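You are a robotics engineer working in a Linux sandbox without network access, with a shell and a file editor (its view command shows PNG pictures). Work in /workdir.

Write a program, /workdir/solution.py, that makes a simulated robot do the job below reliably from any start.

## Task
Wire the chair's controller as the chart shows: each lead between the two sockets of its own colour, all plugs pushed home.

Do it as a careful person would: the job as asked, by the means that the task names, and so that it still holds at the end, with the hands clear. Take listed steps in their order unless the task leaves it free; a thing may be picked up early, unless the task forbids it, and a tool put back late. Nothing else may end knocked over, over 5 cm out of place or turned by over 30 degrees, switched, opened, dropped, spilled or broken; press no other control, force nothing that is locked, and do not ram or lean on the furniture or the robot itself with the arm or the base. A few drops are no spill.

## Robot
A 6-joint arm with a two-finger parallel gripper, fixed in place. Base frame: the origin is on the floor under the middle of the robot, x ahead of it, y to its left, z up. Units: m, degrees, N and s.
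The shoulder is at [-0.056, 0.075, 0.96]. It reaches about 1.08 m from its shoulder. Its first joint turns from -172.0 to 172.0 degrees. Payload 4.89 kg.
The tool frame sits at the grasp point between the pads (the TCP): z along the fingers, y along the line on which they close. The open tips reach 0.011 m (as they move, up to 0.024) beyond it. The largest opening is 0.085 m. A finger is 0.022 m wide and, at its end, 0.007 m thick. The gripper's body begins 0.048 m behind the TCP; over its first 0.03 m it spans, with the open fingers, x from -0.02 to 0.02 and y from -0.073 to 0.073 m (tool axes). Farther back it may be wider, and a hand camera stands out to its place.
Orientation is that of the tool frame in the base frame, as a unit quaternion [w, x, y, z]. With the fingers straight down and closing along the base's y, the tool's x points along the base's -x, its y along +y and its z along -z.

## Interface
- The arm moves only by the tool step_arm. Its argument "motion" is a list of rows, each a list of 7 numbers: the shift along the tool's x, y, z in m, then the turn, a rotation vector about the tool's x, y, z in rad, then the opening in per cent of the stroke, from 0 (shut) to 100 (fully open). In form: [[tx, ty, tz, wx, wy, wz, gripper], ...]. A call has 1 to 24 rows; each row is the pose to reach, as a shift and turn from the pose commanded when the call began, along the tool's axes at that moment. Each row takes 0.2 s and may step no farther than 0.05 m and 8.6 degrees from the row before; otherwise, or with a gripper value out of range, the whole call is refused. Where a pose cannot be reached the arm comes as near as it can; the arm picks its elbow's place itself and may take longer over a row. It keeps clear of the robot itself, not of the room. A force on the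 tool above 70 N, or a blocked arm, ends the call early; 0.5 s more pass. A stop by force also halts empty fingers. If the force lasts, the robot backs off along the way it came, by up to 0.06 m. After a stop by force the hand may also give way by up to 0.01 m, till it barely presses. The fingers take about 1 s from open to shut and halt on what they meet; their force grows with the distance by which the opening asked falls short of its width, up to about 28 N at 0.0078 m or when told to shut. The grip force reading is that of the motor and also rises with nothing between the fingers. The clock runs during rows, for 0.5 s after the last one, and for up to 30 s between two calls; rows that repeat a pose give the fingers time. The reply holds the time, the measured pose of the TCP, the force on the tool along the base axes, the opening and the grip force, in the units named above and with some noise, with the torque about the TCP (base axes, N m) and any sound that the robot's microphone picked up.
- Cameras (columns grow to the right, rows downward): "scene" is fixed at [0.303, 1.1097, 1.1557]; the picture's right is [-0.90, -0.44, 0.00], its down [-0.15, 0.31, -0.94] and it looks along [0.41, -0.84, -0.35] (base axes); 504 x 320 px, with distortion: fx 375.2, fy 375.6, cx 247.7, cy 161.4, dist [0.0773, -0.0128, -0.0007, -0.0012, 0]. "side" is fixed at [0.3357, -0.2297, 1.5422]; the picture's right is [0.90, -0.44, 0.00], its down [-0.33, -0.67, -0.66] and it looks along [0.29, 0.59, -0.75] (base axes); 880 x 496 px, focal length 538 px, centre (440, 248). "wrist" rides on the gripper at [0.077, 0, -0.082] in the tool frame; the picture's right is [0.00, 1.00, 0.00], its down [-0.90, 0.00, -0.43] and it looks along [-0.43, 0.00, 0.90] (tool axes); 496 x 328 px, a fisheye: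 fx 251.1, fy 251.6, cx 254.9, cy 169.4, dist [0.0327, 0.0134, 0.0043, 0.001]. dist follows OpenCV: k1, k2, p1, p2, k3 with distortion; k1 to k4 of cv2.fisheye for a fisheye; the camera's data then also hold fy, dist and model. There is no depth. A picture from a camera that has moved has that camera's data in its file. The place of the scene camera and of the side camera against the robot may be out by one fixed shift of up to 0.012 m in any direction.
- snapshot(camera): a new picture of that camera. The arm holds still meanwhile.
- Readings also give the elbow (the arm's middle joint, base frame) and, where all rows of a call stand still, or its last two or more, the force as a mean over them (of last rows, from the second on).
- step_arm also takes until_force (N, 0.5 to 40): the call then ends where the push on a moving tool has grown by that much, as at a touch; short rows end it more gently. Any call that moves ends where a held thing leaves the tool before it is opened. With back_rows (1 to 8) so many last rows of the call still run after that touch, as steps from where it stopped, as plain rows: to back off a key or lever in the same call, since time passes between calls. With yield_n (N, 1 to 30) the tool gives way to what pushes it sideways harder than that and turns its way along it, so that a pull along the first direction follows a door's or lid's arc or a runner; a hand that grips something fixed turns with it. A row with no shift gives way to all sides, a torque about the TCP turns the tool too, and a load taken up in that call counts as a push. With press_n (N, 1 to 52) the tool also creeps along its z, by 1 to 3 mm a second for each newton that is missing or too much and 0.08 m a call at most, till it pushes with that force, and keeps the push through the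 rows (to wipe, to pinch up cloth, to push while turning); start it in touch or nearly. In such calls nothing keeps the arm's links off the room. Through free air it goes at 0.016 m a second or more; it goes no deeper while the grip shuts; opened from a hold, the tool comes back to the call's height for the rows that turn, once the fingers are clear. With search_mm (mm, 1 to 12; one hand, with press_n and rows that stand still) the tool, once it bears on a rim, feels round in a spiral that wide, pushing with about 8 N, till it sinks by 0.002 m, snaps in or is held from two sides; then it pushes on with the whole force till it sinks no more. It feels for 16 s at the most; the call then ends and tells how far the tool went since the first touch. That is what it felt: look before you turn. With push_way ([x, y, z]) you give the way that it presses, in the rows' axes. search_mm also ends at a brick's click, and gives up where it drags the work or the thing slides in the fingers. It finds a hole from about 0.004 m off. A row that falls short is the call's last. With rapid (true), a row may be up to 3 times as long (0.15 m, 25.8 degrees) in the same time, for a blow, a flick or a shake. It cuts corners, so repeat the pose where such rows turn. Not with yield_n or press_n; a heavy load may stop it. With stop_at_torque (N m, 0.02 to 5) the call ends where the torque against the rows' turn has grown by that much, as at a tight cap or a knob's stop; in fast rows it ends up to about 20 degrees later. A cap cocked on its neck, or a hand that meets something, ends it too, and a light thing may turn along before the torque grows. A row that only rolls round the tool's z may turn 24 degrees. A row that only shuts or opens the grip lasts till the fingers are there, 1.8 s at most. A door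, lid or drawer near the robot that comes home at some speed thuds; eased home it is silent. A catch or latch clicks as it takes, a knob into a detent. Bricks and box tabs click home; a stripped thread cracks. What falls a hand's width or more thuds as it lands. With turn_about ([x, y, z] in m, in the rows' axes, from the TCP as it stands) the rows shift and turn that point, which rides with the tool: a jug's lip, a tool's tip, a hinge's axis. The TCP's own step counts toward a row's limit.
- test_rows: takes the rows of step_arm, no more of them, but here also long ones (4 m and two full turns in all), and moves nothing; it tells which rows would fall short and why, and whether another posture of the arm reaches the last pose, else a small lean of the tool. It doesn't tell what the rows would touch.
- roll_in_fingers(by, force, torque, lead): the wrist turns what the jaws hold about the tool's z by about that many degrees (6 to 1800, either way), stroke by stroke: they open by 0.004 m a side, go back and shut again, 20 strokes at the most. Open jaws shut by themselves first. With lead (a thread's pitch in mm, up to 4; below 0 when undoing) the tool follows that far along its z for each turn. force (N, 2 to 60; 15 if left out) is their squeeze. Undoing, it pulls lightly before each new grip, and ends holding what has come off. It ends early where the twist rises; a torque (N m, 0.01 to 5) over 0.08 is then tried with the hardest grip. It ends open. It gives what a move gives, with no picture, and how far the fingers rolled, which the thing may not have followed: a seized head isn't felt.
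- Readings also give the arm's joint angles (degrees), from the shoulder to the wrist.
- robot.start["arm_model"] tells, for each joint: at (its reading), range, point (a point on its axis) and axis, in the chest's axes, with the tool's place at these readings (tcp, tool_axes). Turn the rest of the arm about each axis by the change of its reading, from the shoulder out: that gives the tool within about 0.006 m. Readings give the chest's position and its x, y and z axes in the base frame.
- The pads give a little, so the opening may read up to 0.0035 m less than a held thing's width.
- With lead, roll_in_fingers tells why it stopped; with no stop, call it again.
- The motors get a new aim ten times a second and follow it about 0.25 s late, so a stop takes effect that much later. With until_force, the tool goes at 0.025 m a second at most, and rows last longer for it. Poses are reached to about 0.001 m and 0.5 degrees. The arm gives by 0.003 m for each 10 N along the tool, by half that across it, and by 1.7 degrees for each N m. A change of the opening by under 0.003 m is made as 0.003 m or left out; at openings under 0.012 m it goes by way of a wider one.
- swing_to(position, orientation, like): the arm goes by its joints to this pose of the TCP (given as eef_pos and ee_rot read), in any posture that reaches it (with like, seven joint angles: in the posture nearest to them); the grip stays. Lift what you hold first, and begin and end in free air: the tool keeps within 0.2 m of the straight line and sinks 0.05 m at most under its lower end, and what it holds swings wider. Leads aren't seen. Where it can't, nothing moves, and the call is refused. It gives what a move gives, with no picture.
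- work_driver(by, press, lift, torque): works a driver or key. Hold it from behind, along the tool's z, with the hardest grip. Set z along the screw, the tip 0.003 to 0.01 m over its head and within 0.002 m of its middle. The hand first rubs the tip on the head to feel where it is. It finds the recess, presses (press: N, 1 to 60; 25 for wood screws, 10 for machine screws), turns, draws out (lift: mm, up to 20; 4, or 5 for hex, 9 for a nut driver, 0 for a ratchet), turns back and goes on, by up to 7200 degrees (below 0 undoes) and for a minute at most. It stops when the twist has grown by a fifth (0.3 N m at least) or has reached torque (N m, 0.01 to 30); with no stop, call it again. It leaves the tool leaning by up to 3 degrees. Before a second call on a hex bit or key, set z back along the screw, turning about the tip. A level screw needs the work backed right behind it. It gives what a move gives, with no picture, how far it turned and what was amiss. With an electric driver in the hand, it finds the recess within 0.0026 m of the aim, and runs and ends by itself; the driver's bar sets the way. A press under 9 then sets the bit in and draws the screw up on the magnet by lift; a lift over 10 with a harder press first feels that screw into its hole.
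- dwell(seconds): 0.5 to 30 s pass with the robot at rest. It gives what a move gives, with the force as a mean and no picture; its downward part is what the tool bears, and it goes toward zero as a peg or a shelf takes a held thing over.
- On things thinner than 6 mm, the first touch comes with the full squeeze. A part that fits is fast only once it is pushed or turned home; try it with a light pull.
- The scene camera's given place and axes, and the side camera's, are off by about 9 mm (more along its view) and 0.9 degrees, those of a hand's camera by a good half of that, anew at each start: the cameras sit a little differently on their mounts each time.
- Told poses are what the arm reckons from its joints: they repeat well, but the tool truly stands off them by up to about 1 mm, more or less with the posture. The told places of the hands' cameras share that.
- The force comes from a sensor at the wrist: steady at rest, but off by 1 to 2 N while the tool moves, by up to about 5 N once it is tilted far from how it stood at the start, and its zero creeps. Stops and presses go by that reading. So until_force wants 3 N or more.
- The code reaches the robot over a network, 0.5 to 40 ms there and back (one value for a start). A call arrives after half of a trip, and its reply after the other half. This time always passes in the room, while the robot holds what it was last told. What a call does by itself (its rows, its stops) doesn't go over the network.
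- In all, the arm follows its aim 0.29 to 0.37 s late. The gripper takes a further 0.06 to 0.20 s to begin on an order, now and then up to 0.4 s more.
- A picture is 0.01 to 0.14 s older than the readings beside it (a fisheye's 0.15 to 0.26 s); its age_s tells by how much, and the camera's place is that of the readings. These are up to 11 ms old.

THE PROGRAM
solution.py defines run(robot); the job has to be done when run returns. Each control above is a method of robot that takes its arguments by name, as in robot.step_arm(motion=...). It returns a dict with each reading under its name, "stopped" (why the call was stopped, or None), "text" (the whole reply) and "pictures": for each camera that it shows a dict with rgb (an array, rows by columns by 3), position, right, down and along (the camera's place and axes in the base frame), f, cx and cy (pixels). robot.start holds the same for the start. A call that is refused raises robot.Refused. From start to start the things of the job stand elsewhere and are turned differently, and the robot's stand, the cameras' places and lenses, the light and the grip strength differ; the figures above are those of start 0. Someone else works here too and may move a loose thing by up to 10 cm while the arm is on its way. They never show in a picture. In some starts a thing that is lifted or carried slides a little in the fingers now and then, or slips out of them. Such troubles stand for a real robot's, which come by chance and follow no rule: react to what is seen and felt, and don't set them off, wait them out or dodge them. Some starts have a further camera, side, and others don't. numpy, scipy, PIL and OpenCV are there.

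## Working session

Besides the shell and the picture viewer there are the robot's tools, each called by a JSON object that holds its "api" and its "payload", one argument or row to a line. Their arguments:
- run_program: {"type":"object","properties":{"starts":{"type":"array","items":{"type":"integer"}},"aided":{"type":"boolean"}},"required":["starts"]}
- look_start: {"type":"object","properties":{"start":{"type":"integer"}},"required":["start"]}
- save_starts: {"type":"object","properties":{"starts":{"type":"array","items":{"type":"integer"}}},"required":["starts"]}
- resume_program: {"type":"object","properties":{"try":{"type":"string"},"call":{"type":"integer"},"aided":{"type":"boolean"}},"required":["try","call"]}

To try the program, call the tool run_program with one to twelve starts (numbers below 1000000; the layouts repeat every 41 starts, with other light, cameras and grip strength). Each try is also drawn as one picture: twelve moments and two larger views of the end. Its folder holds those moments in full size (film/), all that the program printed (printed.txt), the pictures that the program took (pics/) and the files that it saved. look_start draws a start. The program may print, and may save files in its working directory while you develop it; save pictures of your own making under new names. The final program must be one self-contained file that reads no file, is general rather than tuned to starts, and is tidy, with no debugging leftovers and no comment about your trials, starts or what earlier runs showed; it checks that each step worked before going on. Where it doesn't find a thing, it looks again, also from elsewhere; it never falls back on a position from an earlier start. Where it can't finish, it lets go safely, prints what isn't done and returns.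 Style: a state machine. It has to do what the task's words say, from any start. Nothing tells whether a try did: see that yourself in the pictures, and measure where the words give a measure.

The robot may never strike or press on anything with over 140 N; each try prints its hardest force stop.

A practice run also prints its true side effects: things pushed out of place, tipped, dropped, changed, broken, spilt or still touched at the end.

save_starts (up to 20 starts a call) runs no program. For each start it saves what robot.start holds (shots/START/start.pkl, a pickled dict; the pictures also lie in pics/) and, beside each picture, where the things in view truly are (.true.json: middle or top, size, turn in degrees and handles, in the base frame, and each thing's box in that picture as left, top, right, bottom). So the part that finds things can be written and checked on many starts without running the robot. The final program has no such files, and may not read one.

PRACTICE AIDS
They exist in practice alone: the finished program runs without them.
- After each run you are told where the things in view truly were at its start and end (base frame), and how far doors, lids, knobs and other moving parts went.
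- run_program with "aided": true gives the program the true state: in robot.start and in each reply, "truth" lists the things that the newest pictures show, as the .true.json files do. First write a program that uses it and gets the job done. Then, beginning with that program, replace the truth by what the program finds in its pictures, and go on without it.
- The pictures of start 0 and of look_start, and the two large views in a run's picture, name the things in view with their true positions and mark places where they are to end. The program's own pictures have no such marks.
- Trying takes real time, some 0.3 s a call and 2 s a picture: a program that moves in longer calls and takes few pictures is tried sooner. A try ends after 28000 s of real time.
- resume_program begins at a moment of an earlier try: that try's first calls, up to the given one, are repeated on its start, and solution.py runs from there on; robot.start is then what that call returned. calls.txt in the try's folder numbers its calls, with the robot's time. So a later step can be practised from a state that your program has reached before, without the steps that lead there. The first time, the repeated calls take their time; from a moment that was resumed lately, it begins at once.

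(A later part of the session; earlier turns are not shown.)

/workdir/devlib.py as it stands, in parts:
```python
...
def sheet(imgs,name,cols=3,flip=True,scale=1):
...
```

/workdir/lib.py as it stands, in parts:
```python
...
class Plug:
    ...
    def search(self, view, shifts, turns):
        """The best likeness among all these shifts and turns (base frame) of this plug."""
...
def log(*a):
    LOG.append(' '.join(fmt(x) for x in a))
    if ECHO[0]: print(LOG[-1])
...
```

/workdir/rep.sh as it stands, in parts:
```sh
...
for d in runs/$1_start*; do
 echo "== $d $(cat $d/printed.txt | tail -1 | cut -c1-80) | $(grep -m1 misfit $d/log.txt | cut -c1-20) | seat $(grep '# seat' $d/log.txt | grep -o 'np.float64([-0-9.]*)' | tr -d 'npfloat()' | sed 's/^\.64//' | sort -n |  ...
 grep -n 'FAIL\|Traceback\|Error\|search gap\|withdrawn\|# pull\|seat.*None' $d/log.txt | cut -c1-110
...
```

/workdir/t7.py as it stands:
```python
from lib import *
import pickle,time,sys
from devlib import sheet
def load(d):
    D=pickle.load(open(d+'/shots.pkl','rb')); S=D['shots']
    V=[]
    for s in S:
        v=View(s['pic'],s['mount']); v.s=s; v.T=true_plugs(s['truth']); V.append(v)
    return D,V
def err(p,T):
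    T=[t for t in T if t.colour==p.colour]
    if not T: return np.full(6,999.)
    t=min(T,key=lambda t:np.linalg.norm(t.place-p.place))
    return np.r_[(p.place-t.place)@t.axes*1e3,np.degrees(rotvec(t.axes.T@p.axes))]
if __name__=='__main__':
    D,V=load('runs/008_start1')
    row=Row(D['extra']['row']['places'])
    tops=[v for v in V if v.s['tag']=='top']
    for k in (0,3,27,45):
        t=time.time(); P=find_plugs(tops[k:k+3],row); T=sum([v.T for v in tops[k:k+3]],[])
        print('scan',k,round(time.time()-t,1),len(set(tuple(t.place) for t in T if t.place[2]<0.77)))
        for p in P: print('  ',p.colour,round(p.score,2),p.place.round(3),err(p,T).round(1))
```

```bash
cd /workdir && F() { sed -n "$2p" runs/$1/log.txt | grep -v '^STATE' | sed 's/np.float64//g; s/stopped in row.*asked/FORCE/; s/; the commanded.*//' | cut -c1-175; }; F 013_start15 200,221; F 013_start17 680,687; F 013_start17 895,908;  F 013_start17 926,938|grep '#\|look'; python3 - <<'E'
from t7 import *
import re
def near(run,line):
    L=open('runs/%s/log.txt'%run).read().split('\n')[:line]
    return int([l for l in L if l.startswith('    look')][-1].split()[1])
ims=[]
for run,lines in (('013_start15',(221,255)),('013_start17',(198,265,687,897,908,992,1003))):
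    S=pickle.load(open('runs/%s/shots.pkl'%run,'rb'))['shots']
    ims+=[S[near(run,l)]['pic']['rgb'] for l in lines]
sheet(ims,'tmp/a.png',3)
E
```

```text
    look 34 held call 109
  # in hand 0.5441 [4.8782 0.3191 1.6663] [-0.0958 13.4026  0.0309] err [4.3 0.  1. ][ 0.4 13.3 -0.1]
    mv 110 t 190.2 [0.762, -0.1503, 0.7961] err [-0.4  0.1  0.8] [-0.1  0.1  0.1] F [-0.5 -0.5 -1.2] w 0.02  
    mv 111 t 191.8 [0.7751, -0.1496, 0.7942] err [-4.3  0.8 -1.1] [-0.1  0.6 -0. ] F [-0.2 -1.6 -1.7] w 0.02 {'until_force': 12} ["FORCE
  # probe gap 2.4473 set()
    mv 112 t 193.2 [0.7774, -0.1498, 0.7943] err [-11.1  -0.2   0.1] [0.1 1.  0. ] F [-1.2  0.8  0.8] w 0.02 {'until_force': 32} ["FORCE
  # push gap 0.3878 set() [-1.2  0.8  0.8]
    look 35 nosnap call 113
    mv 114 t 194.2 [0.7756, -0.1498, 0.794] err [14.8  0.  -0.3] [ 0.   0.3 -0.1] F [-6.3  0.  -0.2] w 0.02 {'until_force': 10} ["FORCE
  # withdrawn 2.2701
    mv 115 t 195.4 [0.7756, -0.1498, 0.794] err [0.7 0.  0. ] [-0.  -0.1 -0. ] F [-5.2 -0.4 -0.2] w 0.02  
    mv 116 t 197.3 [0.7756, -0.1498, 0.7939] err [ 0.   0.  -0.1] [-0.  -0.1 -0. ] F [-1.  -0.2 -0.6] w 0.03  
    mv 117 t 198.9 [0.7764, -0.1499, 0.8439] err [ 0.8 -0.1 -0. ] [0. 0. 0.] F [-0.5 -0.6 -1.1] w 0.03  
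    mv 118 t 200. [0.7766, -0.1498, 0.8487] err [ 0.2  0.1 -0.4] [0. 0. 0.] F [-0.8 -0.9 -0.7] w 0.05  
    mv 119 t 201.6 [0.7733, -0.1498, 0.8572] err [-1.   0.2  0.5] [-0.1 -0.   0. ] F [ 0.4 -0.9 -0.6] w 0.05  
    look 36 seat call 120
  # seat white None
  # option blue [0.6689 0.5586 0.7473] -28 3. {'along': -0.005, 'lean': 20, 'yaw': 0, 'roll': 0, 'low': 0.0, 'high': 0.0} err [1.  0.1 0.3][0.8 0.2 0.1]
  # option blue [0.718  0.6502 0.7473] -28 4.3 {'along': -0.005, 'lean': 20, 'yaw': 0, 'roll': 0, 'low': 0.0, 'high': 0.0} err [ 1.3 -0.2  0.3][-0.  -0.  -0.4]
  # chosen red [0.7679 0.1841 0.7474] -56 to [0.81   0.334  0.7827]
    mv 356 t 587.4 [0.7487, 0.2123, 0.8681] err [-1.1  0.8  1. ] [ 0.3 -0.2  0. ] F [-0.1 -0.4  0.8] w 0.0499  
    mv 357 t 588.6 [0.75, 0.2115, 0.8333] err [ 0.2  0.  -0.1] [-0.4  0.2 -0. ] F [-0.7  0.   1. ] w 0.0499  
    look 108 hover call 358
  # FAIL moved red
    mv 478 t 779. [0.7191, -0.0209, 0.8331] err [ 0.2 -0.  -0.3] [-0.1  0.1  0.3] F [0.3 0.2 0.7] w 0.0499  
    look 143 hover call 479
  # hover 0.9055 [0.7273 0.0035 0.752 ] err [-0.6  0.   1. ][ -0.5 -34.4 176. ]
  # grasp ((1.62), {'along': -0.013, 'lean': 20, 'yaw': 0, 'roll': 0, 'low': 0.0, 'high': 0.08})
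    mv 480 t 780.6 [0.7175, -0.015, 0.8288] err [-0.1 -0.1  0.7] [0.2 0.4 0.2] F [ 0.7 -0.5  0.3] w 0.0281  
    mv 481 t 782. [0.7175, -0.0152, 0.8263] err [-0.1 -0.3 -0.5] [-0.2 -0.3 -0.4] F [ 0.6 -0.1  0.3] w 0.0281  
    mv 482 t 785. [0.7177, -0.0146, 0.7719] err [0.1 0.3 0.1] [-0.2 -0.2  0.2] F [0.6 0.2 0.3] w 0.0281 {'until_force': 5} 
  # short [0.148  0.3479 0.1072]
    mv 483 t 786.6 [0.7176, -0.0147, 0.772] err [-0.1 -0.1  0.1] [ 0.6  0.1 -0. ] F [0.6 0.2 0.6] w 0.0244  
    look 144 badgrip call 484
    mv 485 t 788.1 [0.7176, -0.0147, 0.772] err [0. 0. 0.] [0. 0. 0.] F [0.6 0.  0.3] w 0.0299  
    mv 486 t 789.7 [0.7173, -0.0144, 0.8217] err [-0.3  0.3 -0.3] [0. 0. 0.] F [ 0.5 -0.5 -0.1] w 0.0299  
  # FAIL take white
    look 149 hover call 498
  # hover 0.9085 [0.7268 0.0025 0.7529] err [0.6 0.1 0.9][  -5.9   40.  -174.8]
  # grasp ((1.59), {'along': -0.013, 'lean': 20, 'yaw': 0, 'roll': 0, 'low': 0.01, 'high': 0.08})
  # short [ 0.4817 -0.0026 -0.7344]
    look 150 badgrip call 503
  # FAIL take white
```

View /workdir/tmp/a.png

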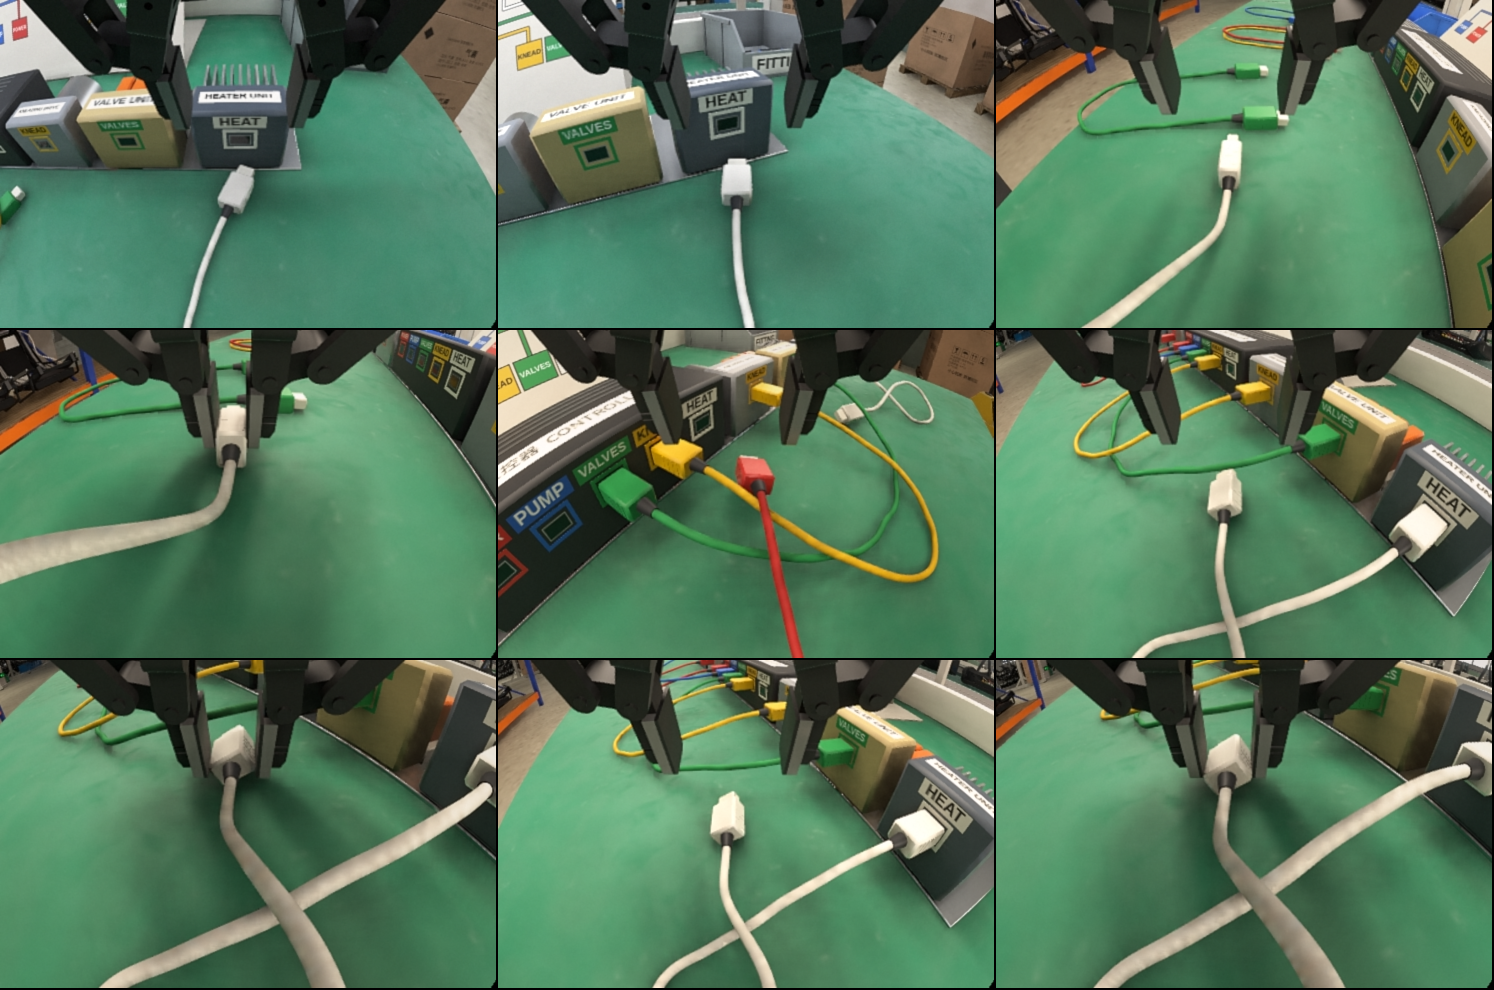

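```bash
cd /workdir && python3 t15.py 010 011 012 013; python3 - <<'E'
import glob,re,numpy as np
d=[];first=[]
for f in sorted(glob.glob('runs/01[123]_*/log.txt')):
    seen={}; y=None; S=[]
    for l in open(f):
        if l.startswith('    mv'): y=float(re.search(r'\[[-\d.]+, ([-\d.e]+),',l).group(1))
        if '# push gap' in l: seen.pop(round(y/0.02+0.3),None)
        m=re.search(r'# seat (\w+) \(([\d.]+), np.float64\(([-\d.]+)\)',l)
        if m:
            g=float(m.group(3)); k=[k for k in seen if abs(k-y)<0.01]
            if k: 
                d.append(g-seen[k[0]])
                if abs(d[-1])>0.65: print(f,m.group(1),seen[k[0]],g,l.split('err')[1][:18])
            else: seen[y]=g; first.append(g)
print(len(d),np.std(d).round(2),np.percentile(first,[0,5,50,95,100]))
E
```

```text
runs/011_start2 84 white 0.5 [ 0.4  0.7 -0.2  0.  -0.9  1. ] tip [0.5 0.4 0. ]
runs/011_start4 63 yellow 0.44 [ 0.4  1.4  1.   0.  -0.7 -0. ] tip [0.5 1.2 0. ]
runs/011_start7 22 yellow 0.98 [-1.4  0.8  1.9 -0.1  2.3  0.1] tip [ 0.8  1.  20. ]
runs/012_start11 72 white 0.81 [0.5 0.2 1.5 0.  0.2 0.2] tip [0.8 1.8 4. ]
runs/012_start12 24 yellow 0.97 [-3.   0.8  1.7  0.3  1.7  1.2] tip [-1.8  1.2 24. ]
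runs/013_start15 53 white 0.7 [-2.9 -0.5  1.6  0.   1.4  0.1] tip [-2.9  1.7  3. ]
yellow 40 [0.91 0.15 0.33 0.13] [0.08 0.98 0.64 0.69]
red 38 [0.92 0.36 0.19 0.15] [0.02 0.67 0.59 0.63]
green 40 [ 0.91  0.63  0.05 -0.04] [0.07 0.65 0.55 0.62]
white 43 [ 0.75  0.23  0.28 -0.19] [0.07 1.13 0.63 0.61]
blue 38 [ 0.91  0.51 -0.01  0.06] [0.05 0.78 0.64 0.65]
runs/011_start2/log.txt yellow 0.9 0.1  [ 0.3 -0.1 -0.4][
runs/011_start3/log.txt white 0.7 -0.5  [-0.6  0.9 -0.7][
runs/011_start4/log.txt green -0.4 0.4  [-0.8  0.7  0.4][
runs/011_start4/log.txt blue -0.4 -1.3  [0.7 0.7 0.1][ 0.
runs/011_start4/log.txt white -0.7 0.3  [-0.8  1.   0.5][
runs/011_start4/log.txt green -0.4 0.3  [-0.7  1.   0.3][
runs/011_start5/log.txt white -0.3 0.5  [ 0.4 -0.2  0.6][
runs/011_start5/log.txt green -0.5 0.3  [0.6 0.1 0.4][-0.
runs/011_start6/log.txt white -0.7 0.1  [ 0.2 -0.   0.3][
runs/011_start6/log.txt yellow 0.6 -0.1  [ 0.5 -0.6  0.1][
runs/012_start12/log.txt green -1.0 0.0  [-1.1  0.6 -0.6][
runs/012_start13/log.txt white 0.7 -0.0  [ 0.6  0.8 -0.1][
runs/012_start13/log.txt blue 1.4 0.6  [ 0.6  0.9 -0. ][
runs/012_start14/log.txt yellow 0.4 -0.3  [ 1.2 -0.1  0.6][
runs/012_start4/log.txt yellow 1.3 -0.1  [-0.3  0.8 -0.6][
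runs/012_start9/log.txt green 0.4 2.3  [-0.   1.9  1.5][
runs/012_start9/log.txt green 0.4 2.3  [-0.1  1.8  1.5][
runs/012_start9/log.txt white 0.3 -0.9  [1.3 1.5 0.6][0. 
runs/012_start9/log.txt yellow -0.4 0.6  [-0.3  1.   0.6][
runs/013_start15/log.txt green 0.2 -0.6  [-0.4 -0.7 -0.3][
runs/013_start17/log.txt red 0.5 -0.4  [ 0.6 -0.6  0.7][
201 0.44 [-1.  -0.6 -0.1  0.6  1.4]
```

View /workdir/tmp/a.png

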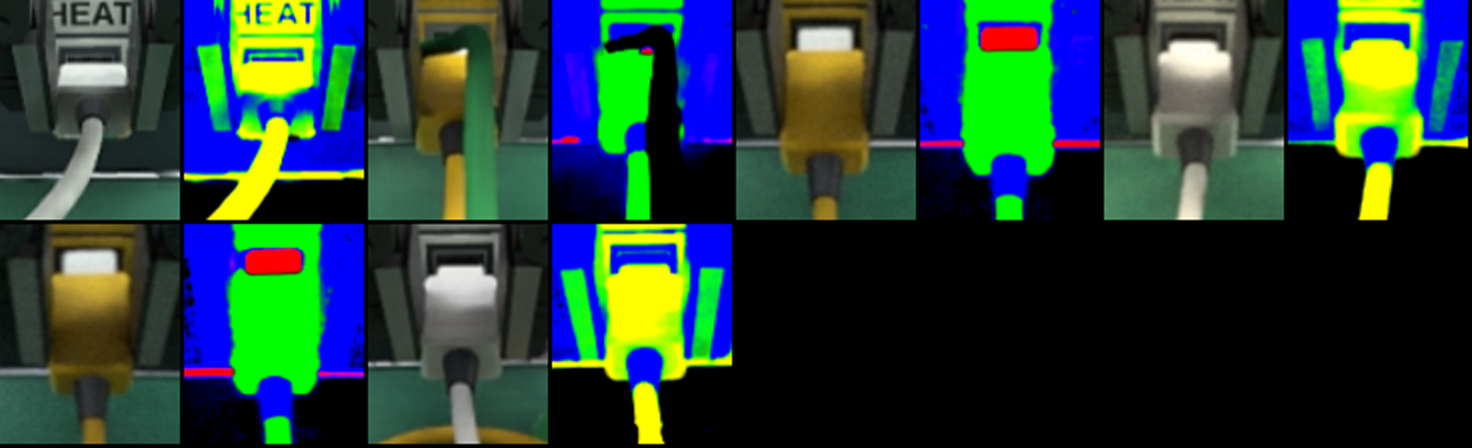

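```bash
cd /workdir && ls && wc -l src/*.py && cat build.py
```

```text
ba1.py
build.py
devlib.py
exp.sh
lib.py
pics
rep.sh
runs
shots
solution.py
src
start0
stress.py
t1.py
t10.py
t11.py
t12.py
t13.py
t14.py
t15.py
t16.py
t2.py
t3.py
t4.py
t5.py
t6.py
t7.py
t8.py
t8b.py
t9.py
tmp
tools_sheet.py
   85 src/a_base.py
   68 src/b_view.py
  222 src/c_sockets.py
  270 src/d_plugs.py
  218 src/e_grasp.py
  105 src/f_arm.py
   41 src/y_debug.py
  391 src/z_job.py
 1400 total
import glob,sys,re
final='final' in sys.argv
out=''
for f in sorted(glob.glob('/workdir/src/*.py')):
    if final and 'debug' in f: continue
    for l in open(f):
        if final and l.rstrip().endswith('#D'): continue
        out+=l
out=re.sub(r'\n{4,}','\n\n\n',out).rstrip('\n')+'\n'
open('/workdir/'+('solution.py' if 'lib' not in sys.argv else 'lib.py'),'w').write(out)
```

```bash
cd /workdir && cat src/z_job.py
```

```text
# ---------------------------------------------------------------- the job

class Job:
    """The state machine: each state is a method that returns the next state."""

    MOST_STATES = 600
    MOST_SETBACKS = 36

    def __init__(self, robot):
        self.arm = Arm(robot)
        self.row = None
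        self.scene = self.plug = self.socket = self.grasp = self.hold = None
        self.way_back = []
        self.pushes = self.setbacks = 0
        self.lookouts = [((0.57, 0.28, 0.97), 35), ((0.50, 0.15, 0.97), 40), ((0.55, 0.45, 0.97), 35),
                         ((0.62, 0.25, 1.00), 25), ((0.42, 0.25, 0.95), 45)]

    def run(self):
        state = self.survey
        for _ in range(self.MOST_STATES):
            log('STATE', state.__name__, self.arm.reply['time_s'])  #D
            state = state()
            if state is None:
                return
        self.give_up()

    @property
    def high(self):
        return self.row.bench + UNIT_HEIGHT + 0.02

    def survey(self):
        if not self.lookouts:
            return self.give_up
        place, lean = self.lookouts.pop(0)
        self.arm.move(np.array(place), hand(0, lean))
        places = sockets_in_line(spot_sockets(self.arm.look('survey'), BENCH_GUESS + SOCKET_HEIGHT))
        if len(places) < 5:
            return self.survey
        self.row = Row(places)
        return self.measure

    def measure(self):
        arm, row = self.arm, self.row
        middle = np.median(row.along(row.places))
        views = []
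        for across in (0.30, 0.15, 0, -0.15, -0.30):
            arm.move(row.point(middle + across, 0.055, 0.075), hand(row.heading, 40))
            views.append(arm.look('row'))
        if not row.collect(views):
            return self.survey
        middle = np.median(row.along(row.places))
        for across, before, above, yaw, lean in ((-0.07, 0.05, 0.075, 40, 30), (0.07, 0.05, 0.075, -40, 30),
                                                 (0, 0.06, 0.095, 0, 62), (0, 0.05, 0.075, 0, 5)):
            arm.move(row.point(middle + across, before, above), hand(row.heading + yaw, lean))
            views.append(arm.look('calib'))
        misfit = row.adjust(views, arm.mount)
        dbg('misfit', misfit, arm.mount * 1e3, row.middle)  #D
        if misfit > 0.5 or not row.name_colours(views):
            return self.survey
        EXTRA['row'] = dict(places=row.places, sockets=[(s.colour, s.place) for s in row.sockets])  #D
        return self.scan

    def overview(self, stops, before, above):
        """Pictures of the bench from above, at these stops along the row."""
        arm, row = self.arm, self.row
        arm.opening = STROKE
        middle = np.mean([row.along(socket.place) for socket in (row.sockets[0], row.sockets[-1])])
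        views = []
        for across in sorted(middle + np.array(stops), reverse=bool(row.along(arm.place) > middle)):
            arm.travel(*arm.within_reach(row.point(across, before, above), row.heading, 0), self.high)
            views.append(arm.look('top'))
        return views

    def scan(self):
        """Find the loose plugs; look again from elsewhere while some are missing."""
        row = self.row
        empty = sum(not socket.filled for socket in row.sockets)
        if self.setbacks > self.MOST_SETBACKS:
            return self.give_up
        if not empty or 'pop' in self.arm.heard:
            return self.check_all
        views = []
        for stops, before, above in (((-0.3, -0.1, 0.1, 0.3), 0.125, 0.17), ((-0.42, -0.14, 0.14, 0.42), 0.23, 0.15),
                                     ((-0.36, -0.18, 0, 0.18, 0.36), 0.04, 0.11)):
            views += self.overview(stops, before, above)
            self.scene = Scene(row, self.arm.reach, views)
            dbg('found', len(self.scene.plugs), 'of', empty, [(p.colour, round(float(p.score), 2)) for p in self.scene.plugs if p.score < 0.6])  #D
            if len(self.scene.plugs) == empty:
                break
        return self.choose

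    def choose(self):
        """Pick the next plug: one that is free, and whose cord will not come to lie on others."""
        row, scene = self.row, self.scene
        options = []
        for rank, colour in enumerate(next_colours(scene.plugs, row)):
            plugs = sorted((p for p in scene.plugs if p.colour == colour), key=lambda p: row.along(p.place))
            sockets = [s for s in row.sockets if s.colour == colour and not s.filled]
            if len(plugs) < len(sockets):
                sockets.sort(key=lambda s: sum(np.linalg.norm(s.place - p.place) for p in plugs))
            for plug, socket, outward in zip(plugs, sockets, (-1, 1)):
                grasp = scene.plug_grasp(plug, socket)
                cost = min(grasp.cost, BLOCKED) if grasp else BLOCKED
                if len(sockets) == 1:
                    cost -= BLOCKED
                else:
                    cost += 2 * ramp(outward * (row.along(plug.place) - row.along(socket.place)), 0.0, 0.1)
                    cost += 2 * (len(plugs) == 1)
                options.append((cost + 1.5 * rank + 0.7 * socket.tries, plug, socket, grasp))
                dbg('option', colour, plug.place, round(plug.heading), round(options[-1][0], 2), grasp and grasp.info, truth_err(plug))  #D
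        if not options:
            self.setbacks += 6
            return self.check_all
        _, self.plug, self.socket, self.grasp = min(options, key=lambda option: option[0])
        dbg('chosen', self.plug.colour, self.plug.place, round(self.plug.heading), 'to', self.socket.place)  #D
        return self.approach

    def retry(self, why, state=None):
        dbg('FAIL', why, self.socket.colour)  #D
        self.socket.tries += 1
        self.setbacks += 1
        return state or self.scan

    def approach(self):
        """Look at the plug from close by, and settle how to take it."""
        arm, scene, plug = self.arm, self.scene, self.plug
        arm.opening = 0.05
        if self.grasp:
            arm.travel(self.grasp.place + 0.062 * UP - 0.012 * plug.axes[:, 0], self.grasp.axes, self.high)
        else:
            facing = np.clip(wrapped(plug.heading - self.row.heading), -60, 60)
            over = np.array([*(plug.place - 0.025 * self.row.into)[:2], self.high + 0.012])
            arm.travel(*arm.within_reach(over, self.row.heading + facing, 10), self.high)
        view = arm.look('hover')
        seen = locate_loose(plug, view, scene.views, self.row)
        if seen is None:
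            return self.retry('moved')
        dbg('hover', seen.score, seen.place, truth_err(seen))  #D
        if np.linalg.norm(seen.place - plug.place) > 0.006 and seen.place[2] < self.row.bench + LYING + 0.002:
            return self.retry('moved')
        scene.plugs[scene.plugs.index(plug)] = self.plug = seen
        scene.add(view)
        self.grasp = scene.plug_grasp(seen, self.socket)
        dbg('grasp', self.grasp and (round(self.grasp.cost, 2), self.grasp.info))  #D
        if self.grasp and self.grasp.cost < BLOCKED and self.socket.misses < 2:
            return self.take
        return self.pull_out

    def descend(self, grasp):
        """Lower the open fingers to a grasp, feeling the way; by how much they fell short."""
        arm = self.arm
        arm.opening = grasp.opening
        arm.move(grasp.place + max(arm.place[2] - grasp.place[2] - 0.005, 0.055) * UP, grasp.axes, rest=2)
        arm.move(grasp.place + 0.055 * UP, grasp.axes, rest=2)
        arm.move(grasp.place, grasp.axes, until_force=5)
        dbg('short', (arm.place - grasp.place) * 1e3)  #D
        return np.linalg.norm(arm.place - grasp.place)

    def let_go(self, opening=PICK_OPENING + 0.002):
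        self.arm.grip(max(opening, self.arm.width))
        self.arm.shift(0.05 * UP, step=0.02)

    def pull_out(self):
        """Draw a plug that the fingers cannot get at into the open, by its cord."""
        arm, scene = self.arm, self.scene
        self.socket.misses = 0
        grasp = scene.cord_grasp(self.plug, self.socket.tries)
        if not grasp:
            return self.retry('no cord')
        dbg('pull', grasp.cost, grasp.info)  #D
        goal = scene.way_out(self.plug, grasp)
        if self.descend(grasp) < 0.007:
            arm.grip(0.0)
            arm.look('cord')  #D
            if 0.001 < arm.width < 0.012:
                arm.shift(0.004 * UP)
                arm.move(*goal, until_force=SNAG)
                arm.shift(-0.003 * UP, until_force=4)
        self.let_go(CORD_OPENING)
        return self.retry('pulled')

    def take(self):
        """Grip the plug by its flanks."""
        arm = self.arm
        if self.descend(self.grasp) < 0.007:
            arm.grip(0.0)
            if abs(arm.width - PLUG_WIDTH) < 0.002:
                self.hold = Hold(self.plug, arm.place, arm.axes).centred()
                self.pushes = 0
                arm.look('grip')  #D
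                return self.carry
        arm.look('badgrip')  #D
        self.let_go()
        self.socket.misses += 1
        return self.retry('take')

    @property
    def held(self):
        return self.hold.plug(self.arm.place, self.arm.axes)

    @property
    def holding(self):
        return self.arm.width > PLUG_WIDTH - 0.004

    @property
    def gap(self):
        """How far the held plug is from home."""
        return self.row.before(self.held.place) - SEATED

    def at_socket(self, gap, above=0.0):
        """The tool's pose that holds the plug in line with its socket, so far from home."""
        return self.hold.tool_pose(self.socket.place - (SEATED + gap) * self.row.into + above * UP, self.row.axes)

    def carry(self):
        """Bring the plug before its socket, over the leads that are already in."""
        arm, plug = self.arm, self.plug
        place = self.held.place
        if self.scene.cords_at(plug.place, plug.heading, (0.006, 0.026), (-0.016, 0.017), ALOFT, plug.other_colours) > 0.2:
            dbg('back out')  #D
            place = place - 0.035 * unit(plug.axes[:, 0] * [1, 1, 0]) + 0.002 * UP
        lifted = np.array([*(place - 0.008 * self.row.into)[:2], self.socket.place[2] + 0.025])
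        poses = [self.hold.tool_pose(point, self.held.axes) for point in (place, lifted)]
        self.way_back = []
        for pose in poses + [self.at_socket(0.028, 0.025), self.at_socket(0.017)]:
            free = np.linalg.norm(arm.place - pose[0]) < 0.002 or arm.move(*pose, until_force=SNAG, rest=0)
            if not self.holding:
                return self.lost
            if not free:
                return self.put_down
            self.way_back.insert(0, pose)
        return self.align

    def align(self):
        """See how the plug sits in the fingers, and line it up with the socket."""
        arm = self.arm
        expected = self.held  #D
        seen = locate_held(self.held, arm.look('held'))
        if seen:
            dbg('in hand', seen.score, (seen.place - expected.place) @ expected.axes * 1e3, np.degrees(rotvec(expected.axes.T @ seen.axes)), truth_err(seen))  #D
            self.hold = Hold(seen, arm.place, arm.axes)
        if not self.scene.fit_for(self.hold, self.socket):
            return self.put_down
        arm.move(*self.at_socket(0.015), rest=2)
        return self.insert if self.holding else self.lost

    def insert(self):
        """Feel the nose into the socket."""
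        arm = self.arm
        self.pushes += 1
        arm.heard.discard('snap')
        arm.move(*self.at_socket(-0.002), until_force=12)
        dbg('probe gap', self.gap * 1e3, arm.heard)  #D
        if self.holding and self.gap > NOSE_IN and self.pushes > 1:
            arm.look('rim')  #D
            arm.send([(arm.place, arm.axes)] * 4, press_n=9, search_mm=4, push_way=(self.row.into @ arm.axes).tolist())
            dbg('search gap', self.gap * 1e3, arm.heard)  #D
            if self.holding and 'snap' not in arm.heard:
                nose = self.held.points(np.array([NOSE[1, 0], 0, 0]))
                arm.move(*self.hold.tool_pose(nose - (NOSE[1, 0] + 0.002) * self.row.into, self.row.axes))
        if not self.holding:
            return self.lost
        return self.push if self.gap <= NOSE_IN else self.withdraw

    def push(self):
        """Push the plug firmly against its stop; it snaps shortly before."""
        arm = self.arm
        arm.shift((self.gap + 0.011) * self.row.into, until_force=32)
        dbg('push gap', self.gap * 1e3, arm.heard, arm.force)  #D
        if not self.holding:
            return self.lost
        return self.release if 'snap' in arm.heard or self.socket.latched else self.withdraw

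    def withdraw(self):
        """Back out after a push that did not get home."""
        self.arm.look('nosnap')  #D
        self.arm.shift((self.gap - 0.017) * self.row.into, until_force=10)
        dbg('withdrawn', self.gap * 1e3)  #D
        if not self.holding:
            return self.lost
        if self.gap < 0.005:
            return self.release
        return self.align if self.pushes < 4 else self.put_down

    def put_down(self):
        """Lay the plug back where it came from, to take it afresh."""
        arm = self.arm
        arm.look('putdown')  #D
        for pose in self.way_back[:-1]:
            if not arm.move(*pose, until_force=SNAG, rest=0):
                break
        arm.shift((self.row.bench + LYING - self.held.place[2]) * UP, until_force=4)
        self.let_go()
        self.socket.misses += 1
        return self.retry('put down')

    def lost(self):
        """The plug has left the fingers."""
        self.arm.look('lost')  #D
        self.let_go()
        near = np.linalg.norm(self.arm.place - self.socket.place) < 0.1
        return self.retry('lost', self.inspect if near else self.scan)

    def release(self):
        """Ease the push, let go and rise clear."""
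        arm, row = self.arm, self.row
        push = -arm.force @ row.into
        if push > 4:
            arm.shift(-(push - 2) * 0.00016 * row.into)
        self.let_go()
        self.socket.latched += 1
        return self.inspect

    def look_at(self, socket):
        """The plug in this socket, looked for from up to three sides; or None."""
        arm, row = self.arm, self.row
        arm.opening = 0.05
        for yaw in (0, 30, -30):
            place = socket.place - 0.035 * turn('z', yaw) @ row.into + 0.075 * UP
            arm.travel(*arm.within_reach(place, row.heading + yaw, 12), self.high - 0.015)
            seen = locate_seated(socket, arm.look('seat'), row)
            dbg('seat', socket.colour, seen and (round(float(seen.score), 2), round(1e3 * (row.before(seen.place) - SEATED), 1), truth_err(seen)))  #D
            if seen or not socket.latched:
                break
        if not seen:
            socket.latched = 0
        return seen

    def is_home(self, plug, socket):
        """A plug is home if it was pushed till it latched and no gap shows; a second push settles doubts."""
        allowed = 0.0015 if socket.latched < 2 else 0.003
        return bool(plug and socket.latched and self.row.before(plug.place) < SEATED + allowed)

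    def inspect(self):
        """See whether the plug is home; one that sticks out is gripped again."""
        self.plug = self.look_at(self.socket)
        self.socket.filled = self.is_home(self.plug, self.socket)
        if self.socket.filled or not self.plug:
            return self.scan
        return self.retry('sticks out', self.regrip if self.setbacks < self.MOST_SETBACKS else self.give_up)

    def regrip(self):
        """Take hold of a plug that sticks in its socket."""
        arm, row = self.arm, self.row
        plug = Plug(self.plug.colour, self.socket.place - row.before(self.plug.place) * row.into, row.axes)
        for lean in (20, 26, 32, 37, 41):
            grasp = Grasp(plug.place - 0.007 * row.into, hand(row.heading, lean), plug.place[2] - LYING + 0.001, PICK_OPENING)
            if self.scene.fit_for(Hold(plug, grasp.place, grasp.axes), self.socket):
                break
        if self.descend(grasp) < 0.005:
            arm.grip(0.0)
            if abs(arm.width - PLUG_WIDTH) < 0.002:
                self.hold = Hold(plug, arm.place, arm.axes).centred()
                self.pushes = 1
                self.way_back = [self.at_socket(gap) for gap in (0.03, 0.09, 0.09)]
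                arm.heard.discard('snap')
                return self.push
        return self.lost

    def check_all(self):
        """Look at every socket once more."""
        for socket in self.row.sockets:
            seen = self.look_at(socket)
            if seen and not self.is_home(seen, socket):
                self.socket = socket
                return self.inspect
            socket.filled = bool(seen)
        self.arm.heard.discard('pop')
        return self.finish if all(socket.filled for socket in self.row.sockets) else self.scan

    def retreat(self):
        if self.row:
            self.arm.shift((self.high + 0.05 - self.arm.tip[2]) * UP - 0.08 * self.row.into)

    def finish(self):
        self.retreat()
        print('All leads are wired.')
        print(self.setbacks, round(self.arm.reply['time_s']))  #D

    def give_up(self):
        self.retreat()
        print('Not done:', [s.colour for s in self.row.sockets if not s.filled] if self.row else 'no sockets found')


def run(robot):
    try:  #D
        Job(robot).run()  #D
    except Exception:  #D
        import traceback; log(traceback.format_exc()); print('CRASH')  #D
    dump()  #D
    return  #D
    Job(robot).run()
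```

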